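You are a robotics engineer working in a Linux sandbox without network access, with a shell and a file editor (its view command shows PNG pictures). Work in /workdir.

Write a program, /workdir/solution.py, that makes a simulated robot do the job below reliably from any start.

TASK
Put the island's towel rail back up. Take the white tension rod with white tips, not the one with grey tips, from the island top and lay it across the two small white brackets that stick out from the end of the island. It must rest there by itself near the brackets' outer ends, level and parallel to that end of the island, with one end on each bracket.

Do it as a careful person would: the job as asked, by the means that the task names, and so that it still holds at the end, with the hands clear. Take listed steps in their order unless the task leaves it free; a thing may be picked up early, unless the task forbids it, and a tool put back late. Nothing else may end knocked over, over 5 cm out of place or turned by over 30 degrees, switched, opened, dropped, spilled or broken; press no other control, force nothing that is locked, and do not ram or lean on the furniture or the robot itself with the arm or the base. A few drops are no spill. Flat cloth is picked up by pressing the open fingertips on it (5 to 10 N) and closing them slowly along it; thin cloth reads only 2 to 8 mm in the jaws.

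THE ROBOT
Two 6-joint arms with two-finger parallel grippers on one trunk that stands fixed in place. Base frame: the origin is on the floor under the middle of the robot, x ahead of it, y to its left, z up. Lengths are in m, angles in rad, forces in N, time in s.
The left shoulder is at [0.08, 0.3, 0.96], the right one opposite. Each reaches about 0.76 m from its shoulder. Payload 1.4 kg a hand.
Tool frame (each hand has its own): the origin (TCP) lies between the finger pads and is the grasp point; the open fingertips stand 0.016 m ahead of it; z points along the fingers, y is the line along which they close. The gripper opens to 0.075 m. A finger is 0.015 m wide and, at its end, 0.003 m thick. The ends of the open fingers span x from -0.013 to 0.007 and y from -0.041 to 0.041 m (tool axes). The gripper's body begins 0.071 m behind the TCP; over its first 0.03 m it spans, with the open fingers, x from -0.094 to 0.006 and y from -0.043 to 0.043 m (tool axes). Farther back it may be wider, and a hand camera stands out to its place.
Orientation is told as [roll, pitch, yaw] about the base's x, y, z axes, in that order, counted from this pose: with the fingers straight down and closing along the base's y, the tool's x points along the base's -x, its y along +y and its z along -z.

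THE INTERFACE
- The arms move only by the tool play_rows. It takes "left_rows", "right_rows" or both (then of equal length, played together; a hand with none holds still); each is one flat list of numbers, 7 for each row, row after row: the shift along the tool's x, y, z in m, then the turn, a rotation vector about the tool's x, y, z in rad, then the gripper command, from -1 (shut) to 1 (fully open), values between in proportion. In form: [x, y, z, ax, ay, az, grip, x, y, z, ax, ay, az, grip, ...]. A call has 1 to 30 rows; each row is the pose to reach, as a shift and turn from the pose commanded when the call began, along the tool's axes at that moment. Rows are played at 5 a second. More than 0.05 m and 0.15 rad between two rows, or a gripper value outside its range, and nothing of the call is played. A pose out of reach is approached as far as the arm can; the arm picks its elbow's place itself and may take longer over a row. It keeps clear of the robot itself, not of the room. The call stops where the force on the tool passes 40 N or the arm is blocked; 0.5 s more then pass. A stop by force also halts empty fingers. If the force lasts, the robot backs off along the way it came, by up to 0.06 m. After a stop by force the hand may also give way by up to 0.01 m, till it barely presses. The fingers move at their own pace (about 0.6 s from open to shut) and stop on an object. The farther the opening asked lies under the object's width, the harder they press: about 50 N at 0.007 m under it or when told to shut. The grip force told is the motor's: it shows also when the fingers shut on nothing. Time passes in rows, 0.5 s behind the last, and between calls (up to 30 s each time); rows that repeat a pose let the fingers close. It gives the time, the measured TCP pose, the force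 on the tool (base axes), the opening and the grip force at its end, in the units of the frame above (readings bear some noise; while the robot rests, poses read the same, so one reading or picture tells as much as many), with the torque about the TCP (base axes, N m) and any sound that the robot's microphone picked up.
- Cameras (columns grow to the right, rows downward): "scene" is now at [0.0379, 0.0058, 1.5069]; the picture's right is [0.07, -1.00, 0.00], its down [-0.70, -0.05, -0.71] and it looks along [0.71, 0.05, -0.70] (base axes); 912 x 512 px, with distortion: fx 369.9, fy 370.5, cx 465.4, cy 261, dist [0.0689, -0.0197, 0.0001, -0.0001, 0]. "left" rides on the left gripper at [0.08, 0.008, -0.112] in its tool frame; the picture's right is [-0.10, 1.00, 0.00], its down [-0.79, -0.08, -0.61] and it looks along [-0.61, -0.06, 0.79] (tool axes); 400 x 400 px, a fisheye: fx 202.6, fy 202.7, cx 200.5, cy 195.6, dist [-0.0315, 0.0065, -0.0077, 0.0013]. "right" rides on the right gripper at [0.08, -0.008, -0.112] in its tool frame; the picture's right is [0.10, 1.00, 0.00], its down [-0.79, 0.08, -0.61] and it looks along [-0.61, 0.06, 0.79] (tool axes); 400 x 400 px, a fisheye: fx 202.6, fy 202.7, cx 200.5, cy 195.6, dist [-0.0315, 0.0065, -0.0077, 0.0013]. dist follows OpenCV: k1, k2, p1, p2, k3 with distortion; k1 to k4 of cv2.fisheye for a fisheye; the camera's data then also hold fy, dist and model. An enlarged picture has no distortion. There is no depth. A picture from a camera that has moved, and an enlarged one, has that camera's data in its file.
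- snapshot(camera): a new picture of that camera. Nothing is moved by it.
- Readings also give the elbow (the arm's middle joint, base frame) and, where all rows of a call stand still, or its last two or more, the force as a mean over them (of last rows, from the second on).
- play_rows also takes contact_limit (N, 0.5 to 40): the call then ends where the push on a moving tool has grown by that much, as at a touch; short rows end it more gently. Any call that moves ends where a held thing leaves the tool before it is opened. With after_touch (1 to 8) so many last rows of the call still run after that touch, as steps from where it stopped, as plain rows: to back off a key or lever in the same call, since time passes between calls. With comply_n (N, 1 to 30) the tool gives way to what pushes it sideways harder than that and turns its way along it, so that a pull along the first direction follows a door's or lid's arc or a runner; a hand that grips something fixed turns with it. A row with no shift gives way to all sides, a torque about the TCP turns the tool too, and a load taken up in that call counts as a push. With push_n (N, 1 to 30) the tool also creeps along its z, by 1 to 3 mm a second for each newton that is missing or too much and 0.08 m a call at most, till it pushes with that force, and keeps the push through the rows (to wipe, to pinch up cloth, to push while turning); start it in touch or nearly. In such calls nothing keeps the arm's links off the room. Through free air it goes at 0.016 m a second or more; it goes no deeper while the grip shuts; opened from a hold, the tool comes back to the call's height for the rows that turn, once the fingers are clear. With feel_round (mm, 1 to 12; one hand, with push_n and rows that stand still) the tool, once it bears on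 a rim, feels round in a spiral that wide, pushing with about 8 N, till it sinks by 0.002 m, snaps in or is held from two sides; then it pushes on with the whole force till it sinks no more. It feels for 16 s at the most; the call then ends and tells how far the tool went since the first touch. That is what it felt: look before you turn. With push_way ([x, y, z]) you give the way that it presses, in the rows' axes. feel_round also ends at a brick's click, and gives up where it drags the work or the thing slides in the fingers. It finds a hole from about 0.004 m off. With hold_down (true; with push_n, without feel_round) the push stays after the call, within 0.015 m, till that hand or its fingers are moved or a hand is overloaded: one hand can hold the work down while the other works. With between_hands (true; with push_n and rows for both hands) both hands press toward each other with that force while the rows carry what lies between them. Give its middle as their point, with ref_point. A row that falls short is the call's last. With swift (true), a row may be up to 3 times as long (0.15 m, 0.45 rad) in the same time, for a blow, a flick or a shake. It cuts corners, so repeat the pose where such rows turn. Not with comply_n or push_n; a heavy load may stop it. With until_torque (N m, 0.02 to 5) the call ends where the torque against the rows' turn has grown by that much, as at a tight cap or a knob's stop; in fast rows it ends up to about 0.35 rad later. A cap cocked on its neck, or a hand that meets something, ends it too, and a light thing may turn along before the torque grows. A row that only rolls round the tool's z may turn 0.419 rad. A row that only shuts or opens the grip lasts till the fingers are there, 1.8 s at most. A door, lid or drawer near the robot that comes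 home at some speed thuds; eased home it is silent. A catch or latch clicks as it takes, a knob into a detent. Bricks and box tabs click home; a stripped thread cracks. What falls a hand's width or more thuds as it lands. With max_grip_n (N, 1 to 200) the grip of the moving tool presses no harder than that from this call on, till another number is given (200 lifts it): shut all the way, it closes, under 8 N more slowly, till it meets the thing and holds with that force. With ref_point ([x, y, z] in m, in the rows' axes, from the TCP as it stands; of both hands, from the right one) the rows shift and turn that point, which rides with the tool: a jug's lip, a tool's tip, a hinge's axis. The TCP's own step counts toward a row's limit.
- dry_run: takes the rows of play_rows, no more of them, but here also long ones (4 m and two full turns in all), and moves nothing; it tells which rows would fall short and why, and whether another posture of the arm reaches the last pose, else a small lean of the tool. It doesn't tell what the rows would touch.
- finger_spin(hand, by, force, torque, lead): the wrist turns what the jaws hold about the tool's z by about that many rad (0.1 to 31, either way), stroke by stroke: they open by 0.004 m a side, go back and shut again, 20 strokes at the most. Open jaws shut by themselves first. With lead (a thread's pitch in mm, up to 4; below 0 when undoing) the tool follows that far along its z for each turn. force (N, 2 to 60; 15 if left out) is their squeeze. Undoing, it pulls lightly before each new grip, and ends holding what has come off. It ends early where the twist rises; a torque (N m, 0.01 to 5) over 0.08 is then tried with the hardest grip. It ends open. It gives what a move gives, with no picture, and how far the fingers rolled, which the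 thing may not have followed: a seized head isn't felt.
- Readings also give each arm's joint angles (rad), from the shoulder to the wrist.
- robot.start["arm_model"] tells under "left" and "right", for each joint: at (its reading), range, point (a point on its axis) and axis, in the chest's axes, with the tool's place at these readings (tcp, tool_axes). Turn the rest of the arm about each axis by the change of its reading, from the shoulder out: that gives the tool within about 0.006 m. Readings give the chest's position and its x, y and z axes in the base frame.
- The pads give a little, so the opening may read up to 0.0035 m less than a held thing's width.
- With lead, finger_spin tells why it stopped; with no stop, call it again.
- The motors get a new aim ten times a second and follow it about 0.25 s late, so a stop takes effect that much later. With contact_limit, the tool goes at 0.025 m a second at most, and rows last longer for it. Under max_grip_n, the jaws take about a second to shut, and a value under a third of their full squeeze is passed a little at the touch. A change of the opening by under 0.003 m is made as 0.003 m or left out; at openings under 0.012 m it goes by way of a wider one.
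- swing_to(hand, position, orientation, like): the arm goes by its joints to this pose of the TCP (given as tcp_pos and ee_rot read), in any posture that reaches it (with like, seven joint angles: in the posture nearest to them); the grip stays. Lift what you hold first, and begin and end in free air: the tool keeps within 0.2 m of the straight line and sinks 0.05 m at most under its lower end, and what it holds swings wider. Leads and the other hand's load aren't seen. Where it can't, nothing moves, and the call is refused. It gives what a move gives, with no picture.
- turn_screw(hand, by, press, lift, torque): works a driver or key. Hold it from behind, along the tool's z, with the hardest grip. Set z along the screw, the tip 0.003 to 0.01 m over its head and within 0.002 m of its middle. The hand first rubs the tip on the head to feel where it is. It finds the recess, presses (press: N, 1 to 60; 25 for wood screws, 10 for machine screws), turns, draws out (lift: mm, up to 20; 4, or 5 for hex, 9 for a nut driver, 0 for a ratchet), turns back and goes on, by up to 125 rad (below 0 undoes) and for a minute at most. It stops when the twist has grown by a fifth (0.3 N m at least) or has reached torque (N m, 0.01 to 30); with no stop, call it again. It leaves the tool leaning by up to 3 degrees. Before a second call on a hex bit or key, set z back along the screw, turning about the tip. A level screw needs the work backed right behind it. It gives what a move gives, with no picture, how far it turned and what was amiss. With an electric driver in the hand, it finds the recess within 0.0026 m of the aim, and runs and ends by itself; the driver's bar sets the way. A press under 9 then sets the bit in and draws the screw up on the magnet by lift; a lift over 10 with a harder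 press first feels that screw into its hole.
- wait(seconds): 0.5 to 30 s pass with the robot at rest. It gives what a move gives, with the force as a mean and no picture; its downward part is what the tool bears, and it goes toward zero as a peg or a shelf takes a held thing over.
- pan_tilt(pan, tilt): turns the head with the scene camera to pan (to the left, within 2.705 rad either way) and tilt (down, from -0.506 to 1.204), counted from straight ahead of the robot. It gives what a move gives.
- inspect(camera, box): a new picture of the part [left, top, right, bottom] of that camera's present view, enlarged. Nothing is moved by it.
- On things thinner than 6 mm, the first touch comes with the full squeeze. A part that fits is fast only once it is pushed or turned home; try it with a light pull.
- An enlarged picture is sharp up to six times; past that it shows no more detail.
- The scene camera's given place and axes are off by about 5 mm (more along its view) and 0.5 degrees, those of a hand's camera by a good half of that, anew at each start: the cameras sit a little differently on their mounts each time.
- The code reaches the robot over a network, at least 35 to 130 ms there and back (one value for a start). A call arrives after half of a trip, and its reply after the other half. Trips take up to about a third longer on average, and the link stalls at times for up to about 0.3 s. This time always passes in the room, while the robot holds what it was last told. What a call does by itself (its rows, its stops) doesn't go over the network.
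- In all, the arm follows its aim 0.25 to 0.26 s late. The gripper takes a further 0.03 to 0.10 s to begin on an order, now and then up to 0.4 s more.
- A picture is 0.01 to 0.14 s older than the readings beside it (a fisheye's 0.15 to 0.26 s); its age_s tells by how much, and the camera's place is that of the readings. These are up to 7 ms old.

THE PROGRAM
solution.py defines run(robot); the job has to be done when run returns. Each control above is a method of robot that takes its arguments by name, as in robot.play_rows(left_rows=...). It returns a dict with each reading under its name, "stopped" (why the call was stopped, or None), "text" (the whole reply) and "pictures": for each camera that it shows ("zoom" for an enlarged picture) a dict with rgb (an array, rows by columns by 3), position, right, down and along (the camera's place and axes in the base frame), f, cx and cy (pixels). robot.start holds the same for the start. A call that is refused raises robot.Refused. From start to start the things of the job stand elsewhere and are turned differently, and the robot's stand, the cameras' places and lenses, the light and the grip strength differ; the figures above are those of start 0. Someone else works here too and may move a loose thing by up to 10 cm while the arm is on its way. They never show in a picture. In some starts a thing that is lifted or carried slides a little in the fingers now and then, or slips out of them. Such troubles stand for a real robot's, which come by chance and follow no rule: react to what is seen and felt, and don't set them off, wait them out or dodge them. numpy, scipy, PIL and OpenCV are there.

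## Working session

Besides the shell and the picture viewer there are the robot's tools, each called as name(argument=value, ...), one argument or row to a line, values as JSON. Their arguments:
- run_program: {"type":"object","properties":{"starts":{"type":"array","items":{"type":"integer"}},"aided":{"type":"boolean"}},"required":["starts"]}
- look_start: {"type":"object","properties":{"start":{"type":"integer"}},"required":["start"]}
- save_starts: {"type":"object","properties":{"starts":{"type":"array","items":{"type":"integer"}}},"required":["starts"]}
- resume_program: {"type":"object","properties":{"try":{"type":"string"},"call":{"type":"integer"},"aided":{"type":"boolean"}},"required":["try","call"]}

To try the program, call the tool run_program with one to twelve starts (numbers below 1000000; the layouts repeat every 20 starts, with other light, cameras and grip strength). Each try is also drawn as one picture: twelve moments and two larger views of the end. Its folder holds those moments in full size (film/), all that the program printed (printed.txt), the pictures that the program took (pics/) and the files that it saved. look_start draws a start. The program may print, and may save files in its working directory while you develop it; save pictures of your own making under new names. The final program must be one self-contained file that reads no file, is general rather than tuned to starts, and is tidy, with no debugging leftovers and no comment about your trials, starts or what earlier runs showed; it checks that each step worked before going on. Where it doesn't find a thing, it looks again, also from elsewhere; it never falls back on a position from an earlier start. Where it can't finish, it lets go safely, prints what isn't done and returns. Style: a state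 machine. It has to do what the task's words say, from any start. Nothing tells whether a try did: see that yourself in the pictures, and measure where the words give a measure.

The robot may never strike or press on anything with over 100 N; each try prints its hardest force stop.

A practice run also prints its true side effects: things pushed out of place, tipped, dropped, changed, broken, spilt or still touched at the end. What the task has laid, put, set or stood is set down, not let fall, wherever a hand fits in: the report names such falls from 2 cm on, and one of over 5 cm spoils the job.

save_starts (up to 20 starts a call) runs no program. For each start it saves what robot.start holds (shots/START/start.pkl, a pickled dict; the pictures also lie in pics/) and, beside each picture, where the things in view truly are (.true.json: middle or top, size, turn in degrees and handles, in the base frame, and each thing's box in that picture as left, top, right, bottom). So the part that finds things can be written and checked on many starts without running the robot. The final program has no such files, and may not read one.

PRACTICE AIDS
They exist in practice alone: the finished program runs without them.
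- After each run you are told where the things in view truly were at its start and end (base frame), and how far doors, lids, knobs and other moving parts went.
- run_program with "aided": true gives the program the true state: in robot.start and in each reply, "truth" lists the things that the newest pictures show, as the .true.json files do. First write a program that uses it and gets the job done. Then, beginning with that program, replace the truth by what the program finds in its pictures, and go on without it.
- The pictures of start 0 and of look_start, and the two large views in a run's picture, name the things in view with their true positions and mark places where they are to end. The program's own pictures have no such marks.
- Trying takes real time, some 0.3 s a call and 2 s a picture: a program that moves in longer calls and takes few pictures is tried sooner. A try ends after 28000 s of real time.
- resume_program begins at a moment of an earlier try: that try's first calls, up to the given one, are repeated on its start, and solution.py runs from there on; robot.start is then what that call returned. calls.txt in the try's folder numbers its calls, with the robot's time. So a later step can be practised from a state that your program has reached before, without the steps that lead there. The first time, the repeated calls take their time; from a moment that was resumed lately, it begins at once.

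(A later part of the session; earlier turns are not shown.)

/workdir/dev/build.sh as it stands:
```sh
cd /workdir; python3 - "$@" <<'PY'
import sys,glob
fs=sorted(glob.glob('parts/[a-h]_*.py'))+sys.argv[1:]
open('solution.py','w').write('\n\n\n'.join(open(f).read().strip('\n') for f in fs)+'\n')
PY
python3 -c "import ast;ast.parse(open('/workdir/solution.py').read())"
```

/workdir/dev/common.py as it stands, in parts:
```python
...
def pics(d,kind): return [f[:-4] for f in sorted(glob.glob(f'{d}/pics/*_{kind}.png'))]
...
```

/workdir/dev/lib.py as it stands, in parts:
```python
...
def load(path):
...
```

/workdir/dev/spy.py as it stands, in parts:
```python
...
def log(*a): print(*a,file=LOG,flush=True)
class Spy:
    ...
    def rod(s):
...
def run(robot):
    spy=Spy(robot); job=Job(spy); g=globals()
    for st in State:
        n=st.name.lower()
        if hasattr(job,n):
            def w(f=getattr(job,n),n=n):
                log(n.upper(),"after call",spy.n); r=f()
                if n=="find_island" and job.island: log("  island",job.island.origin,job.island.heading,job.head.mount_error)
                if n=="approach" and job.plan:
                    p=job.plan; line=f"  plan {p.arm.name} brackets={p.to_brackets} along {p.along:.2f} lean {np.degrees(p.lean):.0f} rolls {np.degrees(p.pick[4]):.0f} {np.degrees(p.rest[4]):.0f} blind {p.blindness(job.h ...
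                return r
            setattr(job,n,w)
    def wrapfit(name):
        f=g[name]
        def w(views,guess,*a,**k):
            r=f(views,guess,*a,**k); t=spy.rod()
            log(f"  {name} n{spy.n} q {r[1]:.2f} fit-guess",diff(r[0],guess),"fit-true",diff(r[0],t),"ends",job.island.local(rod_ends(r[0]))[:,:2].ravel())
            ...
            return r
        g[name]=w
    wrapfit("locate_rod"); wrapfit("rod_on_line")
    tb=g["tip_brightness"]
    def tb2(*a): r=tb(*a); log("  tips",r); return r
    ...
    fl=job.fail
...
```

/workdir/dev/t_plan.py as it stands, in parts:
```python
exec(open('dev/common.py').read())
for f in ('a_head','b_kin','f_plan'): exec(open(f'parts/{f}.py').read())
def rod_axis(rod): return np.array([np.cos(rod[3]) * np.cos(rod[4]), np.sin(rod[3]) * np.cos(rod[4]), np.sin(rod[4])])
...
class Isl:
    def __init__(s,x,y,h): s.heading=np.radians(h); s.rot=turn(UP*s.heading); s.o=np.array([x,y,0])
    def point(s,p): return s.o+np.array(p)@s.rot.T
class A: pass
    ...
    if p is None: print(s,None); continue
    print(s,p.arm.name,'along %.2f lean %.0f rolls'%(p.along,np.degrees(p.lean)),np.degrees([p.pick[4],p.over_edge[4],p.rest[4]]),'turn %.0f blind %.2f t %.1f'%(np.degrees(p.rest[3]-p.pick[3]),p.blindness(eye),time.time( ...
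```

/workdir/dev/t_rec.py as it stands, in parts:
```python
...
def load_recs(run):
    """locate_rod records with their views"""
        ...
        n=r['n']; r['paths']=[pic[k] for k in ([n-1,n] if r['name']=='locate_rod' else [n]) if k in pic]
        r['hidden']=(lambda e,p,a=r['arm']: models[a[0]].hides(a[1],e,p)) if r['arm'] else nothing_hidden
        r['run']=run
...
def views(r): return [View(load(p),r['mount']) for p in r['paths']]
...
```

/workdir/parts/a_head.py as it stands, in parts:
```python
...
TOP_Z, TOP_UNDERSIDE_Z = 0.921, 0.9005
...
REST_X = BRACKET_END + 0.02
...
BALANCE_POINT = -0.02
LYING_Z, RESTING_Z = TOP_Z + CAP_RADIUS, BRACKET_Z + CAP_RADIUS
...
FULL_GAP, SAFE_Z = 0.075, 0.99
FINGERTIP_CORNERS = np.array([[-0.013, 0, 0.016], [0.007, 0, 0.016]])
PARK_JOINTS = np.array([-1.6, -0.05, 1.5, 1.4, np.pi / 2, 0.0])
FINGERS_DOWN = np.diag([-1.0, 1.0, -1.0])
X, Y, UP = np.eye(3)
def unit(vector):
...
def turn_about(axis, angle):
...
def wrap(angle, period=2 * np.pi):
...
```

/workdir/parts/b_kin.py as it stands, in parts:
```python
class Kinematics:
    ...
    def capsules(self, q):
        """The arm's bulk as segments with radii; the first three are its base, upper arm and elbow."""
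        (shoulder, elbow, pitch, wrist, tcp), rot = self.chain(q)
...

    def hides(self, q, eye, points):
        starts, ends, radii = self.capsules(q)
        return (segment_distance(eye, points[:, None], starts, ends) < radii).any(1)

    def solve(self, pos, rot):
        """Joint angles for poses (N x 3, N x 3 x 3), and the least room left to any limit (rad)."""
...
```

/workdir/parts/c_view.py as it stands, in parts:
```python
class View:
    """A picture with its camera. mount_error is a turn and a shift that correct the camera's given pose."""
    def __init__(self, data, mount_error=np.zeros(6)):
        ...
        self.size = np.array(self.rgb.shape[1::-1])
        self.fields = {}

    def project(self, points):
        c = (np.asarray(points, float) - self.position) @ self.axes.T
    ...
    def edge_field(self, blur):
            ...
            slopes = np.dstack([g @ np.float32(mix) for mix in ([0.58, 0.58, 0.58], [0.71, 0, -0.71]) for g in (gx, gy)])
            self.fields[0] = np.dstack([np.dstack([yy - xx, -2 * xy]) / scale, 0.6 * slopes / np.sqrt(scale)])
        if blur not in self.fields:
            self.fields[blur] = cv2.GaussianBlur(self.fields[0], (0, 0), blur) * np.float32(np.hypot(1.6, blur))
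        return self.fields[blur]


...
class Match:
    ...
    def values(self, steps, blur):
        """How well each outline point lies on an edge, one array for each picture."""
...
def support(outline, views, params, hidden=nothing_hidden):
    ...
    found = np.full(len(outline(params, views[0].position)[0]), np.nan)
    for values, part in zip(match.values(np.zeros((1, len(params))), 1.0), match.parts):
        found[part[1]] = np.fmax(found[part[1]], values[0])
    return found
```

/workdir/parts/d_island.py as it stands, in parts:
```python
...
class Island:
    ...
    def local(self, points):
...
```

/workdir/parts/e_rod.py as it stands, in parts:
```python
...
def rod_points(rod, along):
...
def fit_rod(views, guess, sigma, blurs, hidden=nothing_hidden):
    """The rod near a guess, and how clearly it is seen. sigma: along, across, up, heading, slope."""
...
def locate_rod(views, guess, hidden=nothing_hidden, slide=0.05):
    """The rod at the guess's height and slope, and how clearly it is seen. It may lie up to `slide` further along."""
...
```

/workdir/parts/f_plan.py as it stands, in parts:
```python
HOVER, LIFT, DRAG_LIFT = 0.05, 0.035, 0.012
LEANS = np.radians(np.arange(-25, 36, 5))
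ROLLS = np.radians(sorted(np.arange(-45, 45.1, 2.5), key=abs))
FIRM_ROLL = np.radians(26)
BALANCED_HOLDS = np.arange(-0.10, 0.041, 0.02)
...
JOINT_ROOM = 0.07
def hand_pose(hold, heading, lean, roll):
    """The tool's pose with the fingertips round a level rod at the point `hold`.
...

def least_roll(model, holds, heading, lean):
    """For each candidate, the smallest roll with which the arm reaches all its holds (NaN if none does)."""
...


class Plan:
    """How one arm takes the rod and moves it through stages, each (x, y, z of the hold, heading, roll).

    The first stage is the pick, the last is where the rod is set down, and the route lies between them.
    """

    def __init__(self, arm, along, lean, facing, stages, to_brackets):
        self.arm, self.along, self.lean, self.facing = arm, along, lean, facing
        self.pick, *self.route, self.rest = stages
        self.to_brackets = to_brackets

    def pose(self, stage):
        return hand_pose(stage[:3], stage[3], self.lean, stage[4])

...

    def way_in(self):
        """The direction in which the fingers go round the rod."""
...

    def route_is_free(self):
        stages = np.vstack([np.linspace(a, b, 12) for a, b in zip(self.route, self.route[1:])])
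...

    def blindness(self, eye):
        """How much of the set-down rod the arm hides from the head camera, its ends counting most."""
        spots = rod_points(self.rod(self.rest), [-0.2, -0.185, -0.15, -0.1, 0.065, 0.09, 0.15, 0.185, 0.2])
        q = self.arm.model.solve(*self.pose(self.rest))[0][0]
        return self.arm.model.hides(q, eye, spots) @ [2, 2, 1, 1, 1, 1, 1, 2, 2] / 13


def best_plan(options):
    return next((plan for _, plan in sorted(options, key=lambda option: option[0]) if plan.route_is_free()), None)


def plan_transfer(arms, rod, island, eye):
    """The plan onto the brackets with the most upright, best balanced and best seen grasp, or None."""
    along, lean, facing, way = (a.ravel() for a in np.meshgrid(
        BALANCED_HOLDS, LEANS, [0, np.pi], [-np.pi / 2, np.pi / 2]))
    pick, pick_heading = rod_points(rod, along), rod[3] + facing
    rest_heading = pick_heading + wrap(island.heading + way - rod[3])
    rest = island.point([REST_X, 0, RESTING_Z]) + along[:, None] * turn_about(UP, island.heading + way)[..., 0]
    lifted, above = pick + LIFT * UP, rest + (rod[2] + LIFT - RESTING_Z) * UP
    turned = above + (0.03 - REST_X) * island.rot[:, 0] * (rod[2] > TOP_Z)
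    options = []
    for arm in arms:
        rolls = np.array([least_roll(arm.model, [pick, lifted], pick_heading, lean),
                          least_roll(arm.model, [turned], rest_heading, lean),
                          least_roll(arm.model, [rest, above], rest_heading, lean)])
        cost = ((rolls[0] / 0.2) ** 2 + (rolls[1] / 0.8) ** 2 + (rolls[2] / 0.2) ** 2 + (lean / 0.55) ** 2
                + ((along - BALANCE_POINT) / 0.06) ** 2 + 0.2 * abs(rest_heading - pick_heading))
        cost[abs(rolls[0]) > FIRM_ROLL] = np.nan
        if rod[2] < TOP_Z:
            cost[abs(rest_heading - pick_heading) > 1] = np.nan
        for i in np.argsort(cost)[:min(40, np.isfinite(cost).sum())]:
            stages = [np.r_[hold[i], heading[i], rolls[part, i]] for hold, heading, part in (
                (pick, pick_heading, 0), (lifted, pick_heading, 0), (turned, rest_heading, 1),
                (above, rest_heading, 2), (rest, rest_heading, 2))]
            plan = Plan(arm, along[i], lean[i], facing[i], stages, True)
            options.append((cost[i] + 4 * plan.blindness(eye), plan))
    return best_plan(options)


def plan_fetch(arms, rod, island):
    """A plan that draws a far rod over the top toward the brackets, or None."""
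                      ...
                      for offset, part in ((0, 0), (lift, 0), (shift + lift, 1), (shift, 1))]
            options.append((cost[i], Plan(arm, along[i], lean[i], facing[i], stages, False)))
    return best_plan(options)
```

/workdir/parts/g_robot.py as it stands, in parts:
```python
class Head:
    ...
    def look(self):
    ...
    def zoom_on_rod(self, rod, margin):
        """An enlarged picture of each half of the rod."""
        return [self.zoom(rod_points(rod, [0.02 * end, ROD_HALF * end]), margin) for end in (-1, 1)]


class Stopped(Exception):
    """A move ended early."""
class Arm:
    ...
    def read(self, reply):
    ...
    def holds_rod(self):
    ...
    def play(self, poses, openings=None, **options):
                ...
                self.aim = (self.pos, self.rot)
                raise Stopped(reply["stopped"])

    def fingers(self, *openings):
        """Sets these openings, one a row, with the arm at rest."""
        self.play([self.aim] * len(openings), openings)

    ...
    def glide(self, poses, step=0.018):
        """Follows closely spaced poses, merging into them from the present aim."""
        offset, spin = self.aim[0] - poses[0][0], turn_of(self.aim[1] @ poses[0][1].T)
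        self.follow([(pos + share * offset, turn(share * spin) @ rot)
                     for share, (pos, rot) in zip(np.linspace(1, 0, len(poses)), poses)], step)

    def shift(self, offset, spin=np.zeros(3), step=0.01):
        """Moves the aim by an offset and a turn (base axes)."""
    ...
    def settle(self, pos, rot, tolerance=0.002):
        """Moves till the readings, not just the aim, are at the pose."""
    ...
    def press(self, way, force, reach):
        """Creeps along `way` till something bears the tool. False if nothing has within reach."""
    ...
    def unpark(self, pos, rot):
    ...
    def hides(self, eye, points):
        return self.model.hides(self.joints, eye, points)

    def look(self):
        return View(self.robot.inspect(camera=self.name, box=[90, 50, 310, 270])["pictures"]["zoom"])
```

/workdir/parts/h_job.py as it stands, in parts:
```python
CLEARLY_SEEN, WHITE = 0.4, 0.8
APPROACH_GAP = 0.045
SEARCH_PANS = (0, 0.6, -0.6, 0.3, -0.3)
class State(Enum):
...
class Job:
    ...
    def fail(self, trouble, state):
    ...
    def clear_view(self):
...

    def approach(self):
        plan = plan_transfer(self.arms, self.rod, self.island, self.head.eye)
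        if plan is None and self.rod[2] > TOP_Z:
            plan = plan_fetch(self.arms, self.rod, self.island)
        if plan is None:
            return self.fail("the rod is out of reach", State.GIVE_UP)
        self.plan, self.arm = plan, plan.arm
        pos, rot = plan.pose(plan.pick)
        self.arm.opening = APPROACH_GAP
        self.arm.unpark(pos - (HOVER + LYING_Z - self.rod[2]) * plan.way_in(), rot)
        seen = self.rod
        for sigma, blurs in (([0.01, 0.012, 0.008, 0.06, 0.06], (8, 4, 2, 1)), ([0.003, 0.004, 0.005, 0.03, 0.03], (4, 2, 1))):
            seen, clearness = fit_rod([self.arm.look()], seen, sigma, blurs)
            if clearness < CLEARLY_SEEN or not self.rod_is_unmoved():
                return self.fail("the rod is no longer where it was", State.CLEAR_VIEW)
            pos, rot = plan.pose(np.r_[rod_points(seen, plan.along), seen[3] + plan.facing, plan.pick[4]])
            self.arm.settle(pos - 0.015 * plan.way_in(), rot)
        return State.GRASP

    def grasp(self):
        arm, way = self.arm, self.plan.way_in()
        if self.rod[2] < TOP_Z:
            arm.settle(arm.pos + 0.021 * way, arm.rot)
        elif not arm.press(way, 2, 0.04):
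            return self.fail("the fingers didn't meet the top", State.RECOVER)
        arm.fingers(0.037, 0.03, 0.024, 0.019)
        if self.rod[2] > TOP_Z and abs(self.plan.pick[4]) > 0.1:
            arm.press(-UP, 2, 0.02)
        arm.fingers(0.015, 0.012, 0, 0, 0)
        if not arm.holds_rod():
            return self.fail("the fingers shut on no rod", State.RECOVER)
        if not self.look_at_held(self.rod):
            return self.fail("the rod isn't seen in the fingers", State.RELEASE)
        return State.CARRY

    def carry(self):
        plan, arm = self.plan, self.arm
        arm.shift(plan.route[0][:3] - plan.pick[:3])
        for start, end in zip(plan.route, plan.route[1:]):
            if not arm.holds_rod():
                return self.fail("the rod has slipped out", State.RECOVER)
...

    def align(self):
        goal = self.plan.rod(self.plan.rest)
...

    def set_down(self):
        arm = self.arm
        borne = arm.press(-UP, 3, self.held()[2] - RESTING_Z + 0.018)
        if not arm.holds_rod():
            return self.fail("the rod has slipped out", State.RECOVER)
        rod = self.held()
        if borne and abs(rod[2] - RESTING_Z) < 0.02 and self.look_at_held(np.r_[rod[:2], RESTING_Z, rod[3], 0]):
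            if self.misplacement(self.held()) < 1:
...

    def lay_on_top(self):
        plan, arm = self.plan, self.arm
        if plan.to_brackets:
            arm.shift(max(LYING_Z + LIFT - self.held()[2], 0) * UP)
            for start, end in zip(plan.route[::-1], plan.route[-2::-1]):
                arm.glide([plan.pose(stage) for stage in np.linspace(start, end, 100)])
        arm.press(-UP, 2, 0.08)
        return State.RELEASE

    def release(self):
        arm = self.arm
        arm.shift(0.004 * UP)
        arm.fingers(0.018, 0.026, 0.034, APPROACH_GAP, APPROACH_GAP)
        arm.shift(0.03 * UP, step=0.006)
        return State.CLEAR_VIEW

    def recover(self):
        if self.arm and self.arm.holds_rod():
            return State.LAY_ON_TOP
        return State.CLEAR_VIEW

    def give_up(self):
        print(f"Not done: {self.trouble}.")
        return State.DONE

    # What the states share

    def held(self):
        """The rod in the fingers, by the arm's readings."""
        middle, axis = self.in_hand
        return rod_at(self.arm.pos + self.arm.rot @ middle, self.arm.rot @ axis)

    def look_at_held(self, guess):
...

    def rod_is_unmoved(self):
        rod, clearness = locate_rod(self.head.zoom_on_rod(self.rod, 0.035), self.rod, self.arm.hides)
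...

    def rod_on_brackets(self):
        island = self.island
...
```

View /workdir/view/m.png

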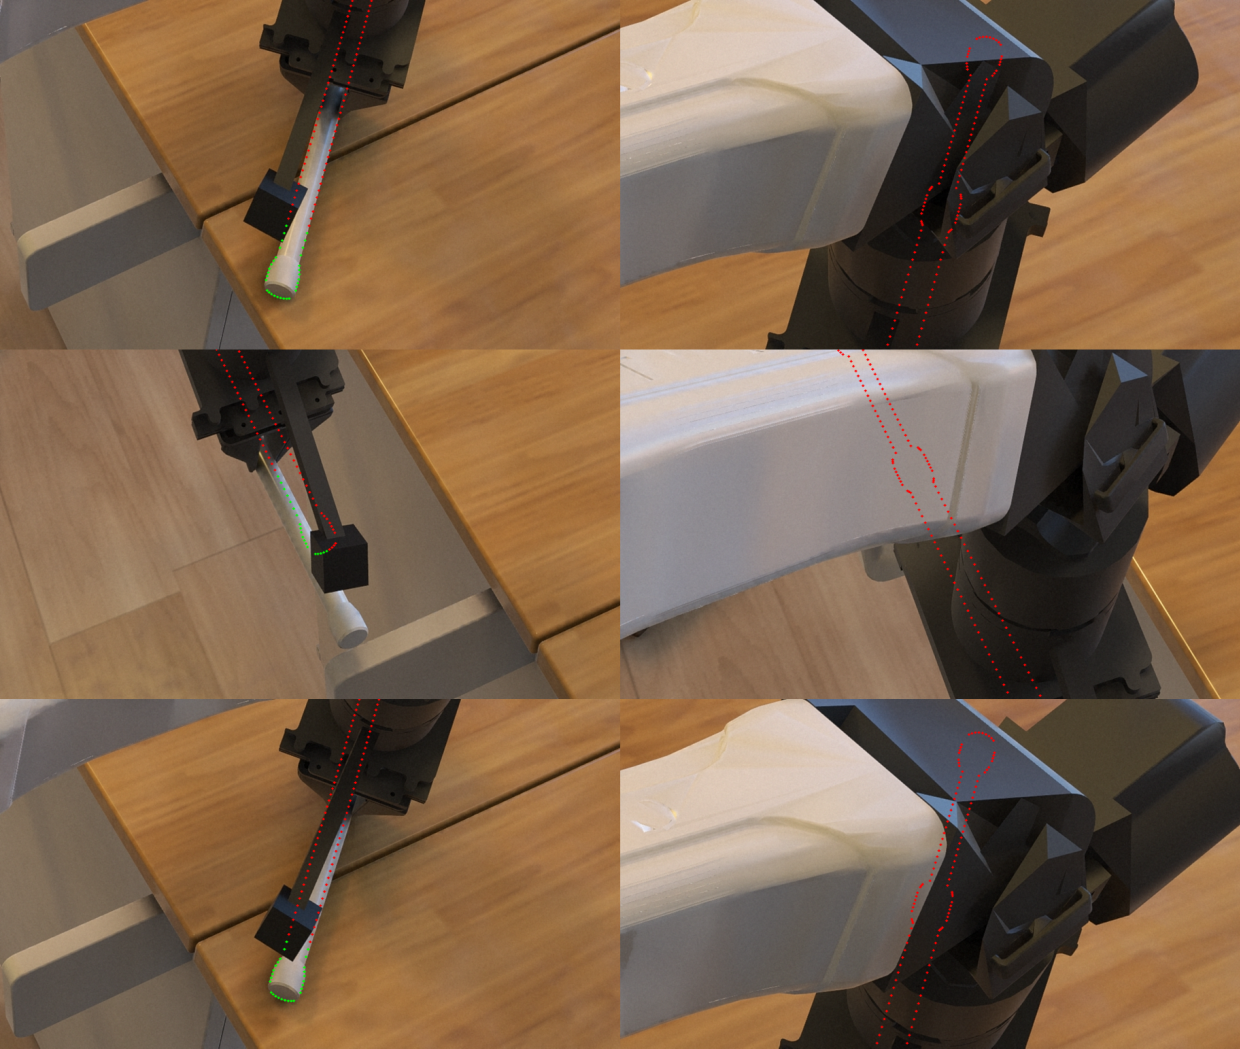

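```bash
cd /workdir && cat > dev/slides.py <<'EOF'
import sys,glob,re,numpy as np
np.set_printoptions(precision=1,suppress=True,linewidth=200)
num=lambda s:np.array([float(x) for x in s.replace(',',' ').split()])
for d in sorted(glob.glob(f'/workdir/runs/{sys.argv[1]}_start*'),key=lambda d:int(d.split('start')[1])):
    st=None; prev=None; out=[]; first=False; prod=None
    for l in open(d+'/trace.txt'):
        m=re.match(r'([A-Z_]+) after',l)
        if m: 
            if m[1]=='ALIGN' and st=='CARRY': first=True
            st=m[1]
        if first and 'locate_rod' in l:
            g=num(re.search(r'fit-guess \[(.*?)\]',l)[1]); t=num(re.search(r'fit-true \[(.*?)\]',l)[1]); out.append(f"1st align d {g[:2]*1e3} h {g[3]:.3f} zerr {t[2]*1e3:.0f} sl {t[4]:.3f} q{l.split()[3]}"); first=False
        m=re.search(r'n(\d+) t.*gap ([\d.]+) rod \[(.*?)\] \| along (\S+) near \[(.*?)\] ax \[(.*?)\]',l)
        if m:
            gap=float(m[2]); cur=np.r_[float(m[4]),num(m[5]),num(m[6])]; rod=num(m[3])
            if st in('APPROACH','CLEAR_VIEW') and prod is not None and np.linalg.norm(rod[:3]-prod[:3])>0.008: out.append(f"MOVED n{m[1]} {st} {(rod-prod)[:3]*1e3} {np.degrees(rod[3]-prod[3]):.0f}deg")
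            prod=rod
            if gap<0.014:
                if prev is not None and (abs(cur[:4]-prev[:4]).max()>0.004 or abs(cur[4:]-prev[4:]).max()>0.05): out.append(f"slide n{m[1]} {st} {(cur-prev)[:4]*1e3} ax {(cur-prev)[4:]*100} gap {gap}")
                prev=cur
            else: prev=None
    print(d.split('/')[-1],'\n     '.join(out[:8]))
EOF
python3 dev/slides.py 010
```

```text
010_start0 slide n39 CARRY [-8.9  0.3 -0.8 -2.5] ax [-8.7 -0.1 14.2] gap 0.0116
     slide n40 CARRY [ 4.7 -0.5 -1.2  0.6] ax [-0.8 -0.7  1.1] gap 0.0116
     slide n43 LAY_ON_TOP [ 1.9 -1.   0.8  2.4] ax [ 3.8 -0.4 -5.4] gap 0.0113
     slide n83 CARRY [-0.8 -0.2 -0.3 -1.6] ax [ 6.5 -1.9  7.7] gap 0.0108
     slide n84 CARRY [ 0.9  0.6 -0.9  1.8] ax [-4.9 -0.2 -5.8] gap 0.0108
     1st align d [ 0.7 -1.2] h -0.002 zerr 1 sl 0.032 q0.58
010_start2 1st align d [-2.7  2.1] h -0.005 zerr 0 sl -0.007 q0.53
010_start3 1st align d [-1.   6.5] h -0.038 zerr -3 sl 0.043 q0.56
010_start4 1st align d [-0.3  2.2] h 0.008 zerr -2 sl -0.001 q0.54
010_start5 slide n35 CARRY [ 4.6 -0.6  0.5 -1.3] ax [ 0.1 -0.9  0.2] gap 0.0108
     1st align d [45.8 38.9] h -0.013 zerr 1 sl 0.044 q0.34
     slide n79 CARRY [ 4.7 -0.7  1.6 -1.3] ax [ 0.  -1.5 -0.1] gap 0.0108
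     1st align d [38.6 28.7] h -0.040 zerr -3 sl -0.000 q0.36
     slide n121 CARRY [ 5.2 -0.2  1.  -0.3] ax [-0.2 -1.8 -0.6] gap 0.0108
     1st align d [ -8.3 -11.9] h -0.024 zerr -2 sl -0.002 q0.32
010_start6 slide n35 CARRY [-6.5  1.3  2.1  2.2] ax [0.4 1.  0.7] gap 0.0109
     1st align d [-0.1 -5.5] h 0.009 zerr 3 sl 0.009 q0.60
010_start7 MOVED n56 CLEAR_VIEW [28.1  2.   0. ] -0deg
     MOVED n57 CLEAR_VIEW [15.9  1.   0. ] 0deg
     slide n112 CARRY [-17.1  -1.4  24.4  -7.7] ax [-9.  -1.3 15.6] gap 0.0114
     slide n113 CARRY [7.3 1.6 2.4 0.3] ax [ 3.5  1.9 -5.4] gap 0.0112
     slide n114 ALIGN [-4.7 -0.8 -2.2 -1.6] ax [-3.8 -2.7  5.7] gap 0.0114
     1st align d [23.8  3.7] h 0.156 zerr -7 sl 0.229 q0.51
     slide n141 SET_DOWN [-5.5 -3.8 -0.7  0.3] ax [-7.9 -1.  11.6] gap 0.0114
     slide n148 ALIGN [ 9.2 -1.   2.8  0.5] ax [-1.3  1.   1.6] gap 0.0114
010_start8 1st align d [ 0.2 -1.5] h -0.004 zerr 1 sl -0.014 q0.53
010_start9 slide n39 CARRY [-8.9  1.3  6.1  1.4] ax [-2.4  0.5 -4.1] gap 0.0108
     1st align d [-12.6  -6.1] h 0.015 zerr 2 sl -0.018 q0.54
010_start10 1st align d [ 2.5 -1.1] h -0.007 zerr -2 sl 0.004 q0.58
```

```bash
cd /workdir && cat > dev/t_dark.py <<'EOF'
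exec(open('dev/t_rec.py').read().split("if __name__")[0])
ims=[]
for s in (0,2,3,4,5,6,8,9,10,7):
    rec=load_recs(f'010_start{s}'); held=[r for r in rec if r['name']=='locate_rod' and r['arm'] and 0.9<r['true'][2]<0.925 ]
    r=held[0]; row=[]
    hp=[p for p in pics(f'runs/010_start{s}','zoom') if cv2.imread(p+'.png').shape[1]==400][1]
    for v in views(r)+[View(load(hp))]:
        g=cv2.blur(v.rgb.max(2),(3,3)); ref=np.percentile(g,85)
        dark=cv2.morphologyEx((g<0.42*ref).astype(np.uint8),cv2.MORPH_OPEN,np.ones((5,5)))
        dark=cv2.dilate(dark,np.ones((9,9)))
        im=v.rgb[:,:,::-1].copy(); im[dark>0]=im[dark>0]*0.7+[70,0,70]
        row.append(cv2.resize(im.astype(np.uint8),(int(v.size[0]*140/v.size[1]),140),interpolation=cv2.INTER_AREA))
    ims.append(np.hstack(row))
cv2.imwrite('view/m.png',np.hstack([np.vstack(ims[:5]),np.vstack(ims[5:])]))
EOF
python3 dev/t_dark.py
```

```text
(no output)
```

View /workdir/view/m.png

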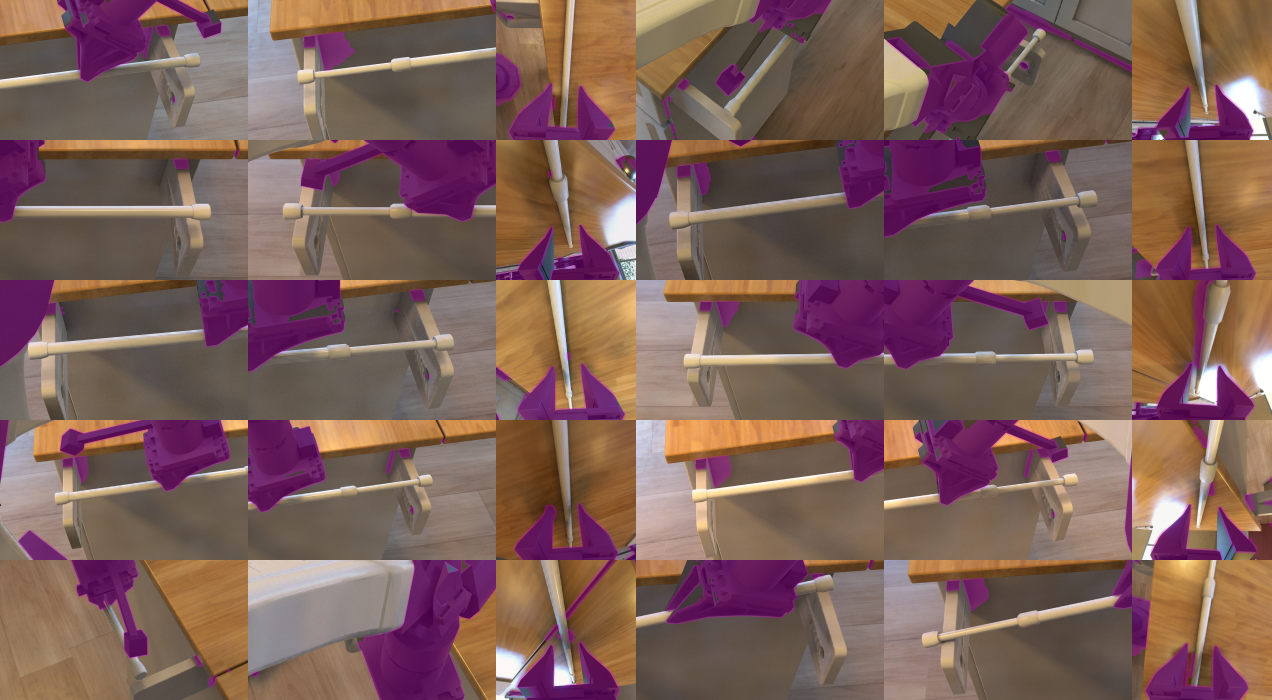

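```bash
cd /workdir && cat > dev/ed.py <<'EOF'
def sub(f,a,b):
    f='/workdir/parts/'+f if '/' not in f else f
    s=open(f).read(); assert s.count(a)==1,(f,s.count(a),a); open(f,'w').write(s.replace(a,b))
def between(f,a,b,new):
    f='/workdir/parts/'+f if '/' not in f else f
    s=open(f).read(); i=s.index(a); j=s.index(b,i) if b else len(s); open(f,'w').write(s[:i]+new+s[j:])
EOF
python3 - <<'EOF'
exec(open('/workdir/dev/ed.py').read())
sub('c_view.py','''        self.fields = {}

''','''        self.masked = np.zeros(self.rgb.shape[:2], bool)
        self.fields = {}

    def mask_gripper(self):
        """Leaves the black gripper and its edges out of all matching."""
        brightness = cv2.blur(self.rgb.max(2), (3, 3))
        dark = (brightness < 0.4 * np.percentile(brightness, 85)).astype(np.uint8)
        self.masked = cv2.dilate(cv2.erode(dark, np.ones((5, 5))), np.ones((13, 13))) > 0
        return self

''')
sub('c_view.py','''0.6 * slopes / np.sqrt(scale)])
''','''0.6 * slopes / np.sqrt(scale)])
            self.fields[0][self.masked] = 0
''')
sub('c_view.py','''    for values, part in zip(match.values(np.zeros((1, len(params))), 1.0), match.parts):
        found[part[1]] = np.fmax(found[part[1]], values[0])
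''','''    for values, (view, keep, pixels, *_) in zip(match.values(np.zeros((1, len(params))), 1.0), match.parts):
        columns, rows = pixels.astype(int).T
        found[keep] = np.fmax(found[keep], np.where(view.masked[rows, columns], np.nan, values[0]))
''')
sub('b_kin.py','''        """The arm's bulk as segments with radii; the first three are its base, upper arm and elbow."""''',
'''        """Segments with radii: base, upper arm, elbow, forearm, wrist, then the gripper with its camera."""''')
sub('b_kin.py','''    def hides(self, q, eye, points):
        starts, ends, radii = self.capsules(q)
''','''    def hides(self, q, eye, points, parts=slice(None)):
        starts, ends, radii = (column[parts] for column in self.capsules(q))
''')
sub('g_robot.py','''        return self.model.hides(self.joints, eye, points)
''','''        """Which points the arm's links hide; the gripper is masked in the picture itself."""
        return self.model.hides(self.joints, eye, points, slice(6))
''')
sub('g_robot.py','''["pictures"]["zoom"])
''','''["pictures"]["zoom"]).mask_gripper()
''')
sub('g_robot.py','''ROD_HALF * end]), margin) for end''','''ROD_HALF * end]), margin).mask_gripper() for end''')
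sub('g_robot.py','''                raise Stopped(reply["stopped"])
''','''                raise Stopped(reply["stopped"])
            if not options and np.linalg.norm(self.pos - self.aim[0]) > 0.025:
                self.shift(self.pos - self.aim[0])
                raise Stopped("the arm doesn't follow")
''')
sub('g_robot.py','''        """Follows closely spaced poses, merging into them from the present aim."""''','''        """Follows closely spaced poses, merging into them from the present aim but keeping its extra height."""''')
sub('g_robot.py','''(pos + share * offset, turn''','''(pos + [share, share, 1] * offset, turn''')
sub('a_head.py','''PARK_JOINTS =''','''BODY_CORNERS = np.array([[x, side * y, z] for x, y, z in ((-0.094, 0.05, -0.071), (0.006, 0.05, -0.071), (0.1, 0.025, -0.1))
                         for side in (1, -1)])
PARK_JOINTS =''')
sub('f_plan.py','''HOVER, LIFT, DRAG_LIFT = 0.05, 0.035, 0.012
LEANS = np.radians(np.arange(-25, 36, 5))
''','''HOVER, LIFT, DRAG_LIFT = 0.05, 0.04, 0.015
LEANS = np.radians(np.arange(-10, 36, 5))
REST_ROLLS = np.radians([0, 8, -8, 16, -16])
''')
between('f_plan.py','def least_roll','class Plan','''def reaches(model, holds, heading, lean, roll):
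    """For each candidate, whether the arm reaches all its holds with the gripper's body well above them."""
    fine = np.ones(len(lean), bool)
    for hold in holds:
        pos, rot = hand_pose(hold, heading, lean, roll)
        clearance = pos[:, 2] + (rot[:, 2] @ BODY_CORNERS.T).min(1) - hold[:, 2]
        fine &= (model.solve(pos, rot)[1] > JOINT_ROOM) & (clearance > 0.012)
    return fine


def least_roll(model, holds, heading, lean):
    """For each candidate, the smallest roll with which the arm reaches all its holds (NaN if none does)."""
    rolls = np.full(len(lean), np.nan)
    for roll in ROLLS:
        left = np.flatnonzero(np.isnan(rolls))
        if len(left):
            fine = reaches(model, [hold[left] for hold in holds], heading[left], lean[left], np.full(len(left), roll))
            rolls[left[fine]] = roll
    return rolls


''')
between('f_plan.py','    def blindness','def plan_fetch','''    def blindness(self, eye):
        """The share of the set-down rod that the arm hides from the head camera, its caps counting most."""
        along = np.r_[np.linspace(-0.16, 0.16, 12), [-0.2, -0.19, -0.18, 0.18, 0.19, 0.2]]
        q = self.arm.model.solve(*self.pose(self.rest))[0][0]
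        return self.arm.model.hides(q, eye, rod_points(self.rod(self.rest), along)).mean()


def best_plan(options, penalty=lambda plan: 0):
    """Of (cost, plan) pairs, the plan with a free route and the least cost plus penalty, or None."""
    best, least = None, np.inf
    for cost, plan in sorted(options, key=lambda option: option[0]):
        if cost > least:
            break
        cost += penalty(plan)
        if cost < least and plan.route_is_free():
            best, least = plan, cost
    return best


def plan_transfer(arms, rod, island, eye):
    """The plan onto the brackets with the most upright, best balanced and best seen grasp, or None."""
    along, lean, facing, way, rest_roll = (a.ravel() for a in np.meshgrid(
        BALANCED_HOLDS, LEANS, [0, np.pi], [-np.pi / 2, np.pi / 2], REST_ROLLS))
    pick, pick_heading = rod_points(rod, along), rod[3] + facing
    swing = wrap(island.heading + way - rod[3])
    rest_heading = pick_heading + swing
    rest = island.point([REST_X, 0, RESTING_Z]) + along[:, None] * turn_about(UP, island.heading + way)[..., 0]
    lifted, above = pick + LIFT * UP, rest + LIFT * UP
    if rod[2] > TOP_Z:
        above = above + 0.025 * UP
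        turned = rest + island.rot @ [0.02 - REST_X, 0, LYING_Z + LIFT - RESTING_Z]
    else:
        turned = above
    options = []
    for arm in arms:
        pick_roll = least_roll(arm.model, [pick, lifted], pick_heading, lean)
        turned_roll = least_roll(arm.model, [turned], rest_heading, lean)
        cost = ((pick_roll / 0.2) ** 2 + (turned_roll / 0.8) ** 2 + (rest_roll / 0.2) ** 2 + (lean / 0.55) ** 2
                + ((along - BALANCE_POINT) / 0.06) ** 2 + 0.2 * abs(swing))
        fine = (np.isfinite(cost) & (abs(pick_roll) < FIRM_ROLL) & ((rod[2] > TOP_Z) | (abs(swing) < 1))
                & reaches(arm.model, [rest, above], rest_heading, lean, rest_roll))
        for i in np.flatnonzero(fine):
            stages = [np.r_[hold[i], heading[i], roll[i]] for hold, heading, roll in (
                (pick, pick_heading, pick_roll), (lifted, pick_heading, pick_roll), (turned, rest_heading, turned_roll),
                (above, rest_heading, rest_roll), (rest, rest_heading, rest_roll))]
            options.append((cost[i], Plan(arm, along[i], lean[i], facing[i], stages, True)))
    return best_plan(options, lambda plan: 20 * plan.blindness(eye) ** 2)


''')
EOF
sed -i "s/for f in ('a_head','b_kin','f_plan')/for f in ('a_head','b_kin','c_view','e_rod','f_plan')/; /^def rod_axis/d; /^def rod_ends/d; s/p.over_edge\[4\]/p.route[1][4]/; s/s.o+np.array(p)@s.rot.T/s.o+np.array(p)@s.rot.T/" dev/t_plan.py; python3 dev/t_plan.py
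```

```text
0 right along -0.08 lean 35 rolls [-17.5 -15.    0. ] turn 9 blind 0.22 t 0.2
1 left along 0.02 lean 35 rolls [ 5.  17.5  0. ] turn -32 blind 0.17 t 0.2
2 left along 0.02 lean 35 rolls [7.5 0.  0. ] turn -38 blind 0.17 t 0.2
3 left along -0.02 lean 20 rolls [2.5 0.  0. ] turn 19 blind 0.11 t 0.2
4 left along -0.04 lean 20 rolls [12.5  0.   0. ] turn 11 blind 0.11 t 0.2
5 left along -0.02 lean 25 rolls [-12.5   0.    8. ] turn 46 blind 0.50 t 0.2
6 left along -0.04 lean 30 rolls [0. 5. 0.] turn -54 blind 0.28 t 0.2
7 right along -0.04 lean -10 rolls [15.  0.  0.] turn -4 blind 0.22 t 0.2
8 left along -0.02 lean 20 rolls [0. 0. 0.] turn 0 blind 0.11 t 0.2
9 right along 0.00 lean 35 rolls [5. 0. 0.] turn 112 blind 0.17 t 0.2
10 right along 0.02 lean 35 rolls [ -5. -15.   0.] turn 44 blind 0.17 t 0.2
11 right along 0.00 lean 30 rolls [-5.  -2.5  0. ] turn 28 blind 0.17 t 0.2
12 right along 0.00 lean 35 rolls [ 0.  -7.5  0. ] turn 50 blind 0.17 t 0.2
13 left along -0.06 lean 35 rolls [ 0.  0. -8.] turn 1 blind 0.22 t 0.2
14 left along 0.02 lean 30 rolls [-25.   0.   0.] turn -105 blind 0.11 t 0.2
15 right along -0.10 lean 35 rolls [0. 0. 8.] turn 44 blind 0.22 t 0.2
16 right along -0.02 lean 35 rolls [-7.5  0.   0. ] turn 46 blind 0.17 t 0.2
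17 None
18 left along -0.08 lean 35 rolls [0. 0. 0.] turn -63 blind 0.17 t 0.2
19 right along 0.02 lean 25 rolls [  0. -15.   0.] turn 89 blind 0.11 t 0.2
```

```bash
cd /workdir && python3 - <<'EOF'
exec(open('/workdir/dev/ed.py').read())
between('f_plan.py','    """How one arm takes','    def pose','''    """How one arm takes the rod and moves it through stages, each (x, y, z of the hold, heading, roll).

    The first stage is the pick, the last is where the rod is set down, and the route lies between them.
    A plan that ends on the brackets has a haven: a stage over the top where the rod can be laid back.
    """

    def __init__(self, arm, along, lean, facing, stages, haven=None):
        self.arm, self.along, self.lean, self.facing, self.haven = arm, along, lean, facing, haven
        self.pick, *self.route, self.rest = stages

''')
between('f_plan.py','    def way_in','    def route_is_free','''    def poses(self, start, end):
        return [self.pose(stage) for stage in np.linspace(start, end, 100)]

''')
sub('f_plan.py','''def reaches(''','''def way_out(rot):
    """The direction in which open fingers leave a level rod without touching it."""
    return unit(UP - rot[2, 1] * rot[:, 1])


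def reaches(''')
between('f_plan.py','    lifted, above = pick + LIFT','    return best_plan(options, lambda','''    from_top = rod[2] > TOP_Z
    lifted, above = pick + LIFT * UP, rest + (LIFT + 0.025 * from_top) * UP
    haven = rest + island.rot @ [0.035 - REST_X, 0, LYING_Z + LIFT - RESTING_Z]
    options = []
    for arm in arms:
        pick_roll = least_roll(arm.model, [pick, lifted], pick_heading, lean)
        haven_roll = least_roll(arm.model, [haven], rest_heading, lean)
        cost = ((pick_roll / 0.2) ** 2 + (haven_roll / 0.8) ** 2 + (rest_roll / 0.2) ** 2 + (lean / 0.55) ** 2
                + ((along - BALANCE_POINT) / 0.06) ** 2 + 0.2 * abs(swing))
        fine = (np.isfinite(cost) & (abs(pick_roll) < FIRM_ROLL) & (from_top | (abs(swing) < 1))
                & reaches(arm.model, [rest, above], rest_heading, lean, rest_roll))
        for i in np.flatnonzero(fine):
            over_top = np.r_[haven[i], rest_heading[i], haven_roll[i]]
            stages = [np.r_[hold[i], pick_heading[i], pick_roll[i]] for hold in (pick, lifted)]
            stages += [over_top] if from_top else []
            stages += [np.r_[hold[i], rest_heading[i], rest_roll[i]] for hold in (above, rest)]
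            options.append((cost[i], Plan(arm, along[i], lean[i], facing[i], stages, over_top)))
''')
sub('f_plan.py','stages, False)','stages)')
between('h_job.py','    def approach','    def align','''    def approach(self):
        plan = plan_transfer(self.arms, self.rod, self.island, self.head.eye)
        if plan is None and self.rod[2] > TOP_Z:
            plan = plan_fetch(self.arms, self.rod, self.island)
        if plan is None:
            return self.fail("the rod is out of reach", State.GIVE_UP)
        self.plan, self.arm = plan, plan.arm
        pos, rot = plan.pose(plan.pick)
        self.arm.opening = APPROACH_GAP
        self.arm.unpark(pos + (HOVER + LYING_Z - self.rod[2]) * way_out(rot), rot)
        for _ in range(2):
            stage = self.pick_as_hand_sees_it()
            if stage is None:
                return self.fail("the rod is no longer where it was", State.CLEAR_VIEW)
            pos, rot = plan.pose(stage)
            self.arm.settle(pos + STANDOFF * way_out(rot), rot)
        if self.rod_has_moved(0.012):
            return self.fail("the rod is no longer where it was", State.CLEAR_VIEW)
        return State.GRASP

    def grasp(self):
        arm, on_top = self.arm, self.rod[2] > TOP_Z
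        if not on_top:
            arm.settle(arm.pos - (STANDOFF + 0.008) * way_out(arm.rot), arm.rot)
        elif not arm.press(-way_out(arm.rot), 2, STANDOFF + 0.02):
            return self.fail("the fingers didn't meet the top", State.RECOVER)
        arm.fingers(0.037, 0.03, 0.024, 0.019)
        if on_top and abs(self.plan.pick[4]) > 0.1:
            arm.press(-UP, 2, 0.02)
        arm.fingers(0.015, 0.012, 0, 0, 0)
        if not arm.holds_rod():
            return self.fail("the fingers shut on no rod", State.RECOVER)
        if self.rod_has_moved(0.025):
            return self.fail("the rod lies elsewhere in the fingers", State.RELEASE)
        self.note_in_hand(self.rod)
        return State.CARRY

    def carry(self):
        plan, arm = self.plan, self.arm
        arm.settle(arm.pos + plan.route[0][:3] - plan.pick[:3], arm.rot, 0.004)
        arm.aim = (arm.pos, arm.aim[1])
        for start, end in zip(plan.route, plan.route[1:]):
            if not arm.holds_rod():
                return self.fail("the rod has slipped out", State.RECOVER)
            arm.glide(plan.poses(start, end))
        self.clearance = 0.028
        return State.LAY_ON_TOP if plan.haven is None else State.ALIGN

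''')
between('h_job.py','    def lay_on_top','    # What the states share','''    def lay_on_top(self):
        plan, arm = self.plan, self.arm
        if plan.haven is not None and self.island.local(self.held()[:3])[0] < 0.03:
            arm.shift(max(plan.haven[2] - self.held()[2], 0) * UP)
            arm.glide(plan.poses(np.r_[plan.rest[:2], plan.haven[2], plan.rest[3:]], plan.haven))
        arm.press(-UP, 2, 0.08)
        return State.RELEASE

    def release(self):
        arm = self.arm
        arm.shift(0.004 * UP)
        arm.fingers(0.018, 0.026, 0.034, APPROACH_GAP, APPROACH_GAP)
        arm.shift(0.035 * way_out(arm.rot), step=0.006)
        return State.CLEAR_VIEW

    def recover(self):
        arm = self.arm
        if arm and arm.holds_rod():
            return State.LAY_ON_TOP
        if arm and arm.pos[2] < SAFE_Z:
            arm.shift(0.035 * way_out(arm.rot))
        return State.CLEAR_VIEW

    def give_up(self):
        print(f"Not done: the rod doesn't rest in its place on the brackets, since {self.trouble}.")
        if self.arm and self.arm.holds_rod():
            self.lay_on_top()
            self.release()
        self.clear_view()
        return State.DONE

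''')
sub('h_job.py','''        arm = self.arm
        rod, clearness = locate_rod(self.head.zoom_on_rod(guess, 0.035), guess, arm.hides)
        if clearness > CLEARLY_SEEN:
            self.in_hand = (rod[:3] - arm.pos) @ arm.rot, rod_axis(rod) @ arm.rot
        return clearness > CLEARLY_SEEN
''','''        rod, clearness = locate_rod(self.head.zoom_on_rod(guess, 0.035), guess, self.arm.hides)
        if clearness > CLEARLY_SEEN:
            self.note_in_hand(rod)
        return clearness > CLEARLY_SEEN

    def note_in_hand(self, rod):
        self.in_hand = (rod[:3] - self.arm.pos) @ self.arm.rot, rod_axis(rod) @ self.arm.rot
''')
between('h_job.py','    def rod_is_unmoved','    def rod_on_brackets','''    def pick_as_hand_sees_it(self):
        """The plan's pick, put right sideways and in heading by the hand's camera; None if that sees no rod."""
        plan = self.plan
        rod, clearness = fit_rod([self.arm.look()], self.rod, [0.005, 0.012, 0.005, 0.06, 0.025], (10, 5, 2, 1))
        if clearness < CLEARLY_SEEN:
            return None
        sideways = self.arm.rot[:, 1]
        level = unit(sideways * [1, 1, 0])
        offset = (rod_points(rod, plan.along) - plan.pick[:3]) @ sideways / (level @ sideways)
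        return plan.pick + np.r_[offset * level, rod[3] - self.rod[3], 0]

    def rod_has_moved(self, distance):
        rod, clearness = locate_rod(self.head.zoom_on_rod(self.rod, 0.035), self.rod, self.arm.hides, 0.11)
        return clearness > CLEARLY_SEEN and np.linalg.norm(rod[:3] - self.rod[:3]) > distance

''')
sub('h_job.py','APPROACH_GAP = 0.045','APPROACH_GAP, STANDOFF = 0.045, 0.025')
sub('dev/spy.py','brackets={p.to_brackets}','brackets={p.haven is not None}')
sub('dev/spy.py','''    tb=g["tip_brightness"]''','''    ph=job.pick_as_hand_sees_it; fr=g["fit_rod"]
    def ph2():
        def fr2(*a,**k): r=fr(*a,**k); log("  handfit q %.2f"%r[1],r[0]-job.rod); return r
        g["fit_rod"]=fr2
        try: return ph()
        finally: g["fit_rod"]=fr
    job.pick_as_hand_sees_it=ph2
    tb=g["tip_brightness"]''')
EOF
bash dev/build.sh dev/spy.py; python3 dev/t_plan.py | sed -n '1p;6p;8p;16p;18p'; sed -i 's/slice(6))$/slice(6))/; s/models\[a\[0\]\].hides(a\[1\],e,p)/models[a[0]].hides(a[1],e,p,slice(6))/; s/View(load(p),r\[.mount.\]) for/View(load(p),r["mount"]).mask_gripper() for/' dev/t_rec.py
```

```text
0 right along -0.08 lean 35 rolls [-17.5 -17.5   0. ] turn 9 blind 0.22 t 0.2
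5 left along -0.02 lean 25 rolls [-12.5  -2.5   8. ] turn 46 blind 0.50 t 0.2
7 right along -0.04 lean -10 rolls [15.   2.5  0. ] turn -4 blind 0.22 t 0.2
15 right along -0.10 lean 35 rolls [0. 0. 8.] turn 44 blind 0.22 t 0.2
17 None
```

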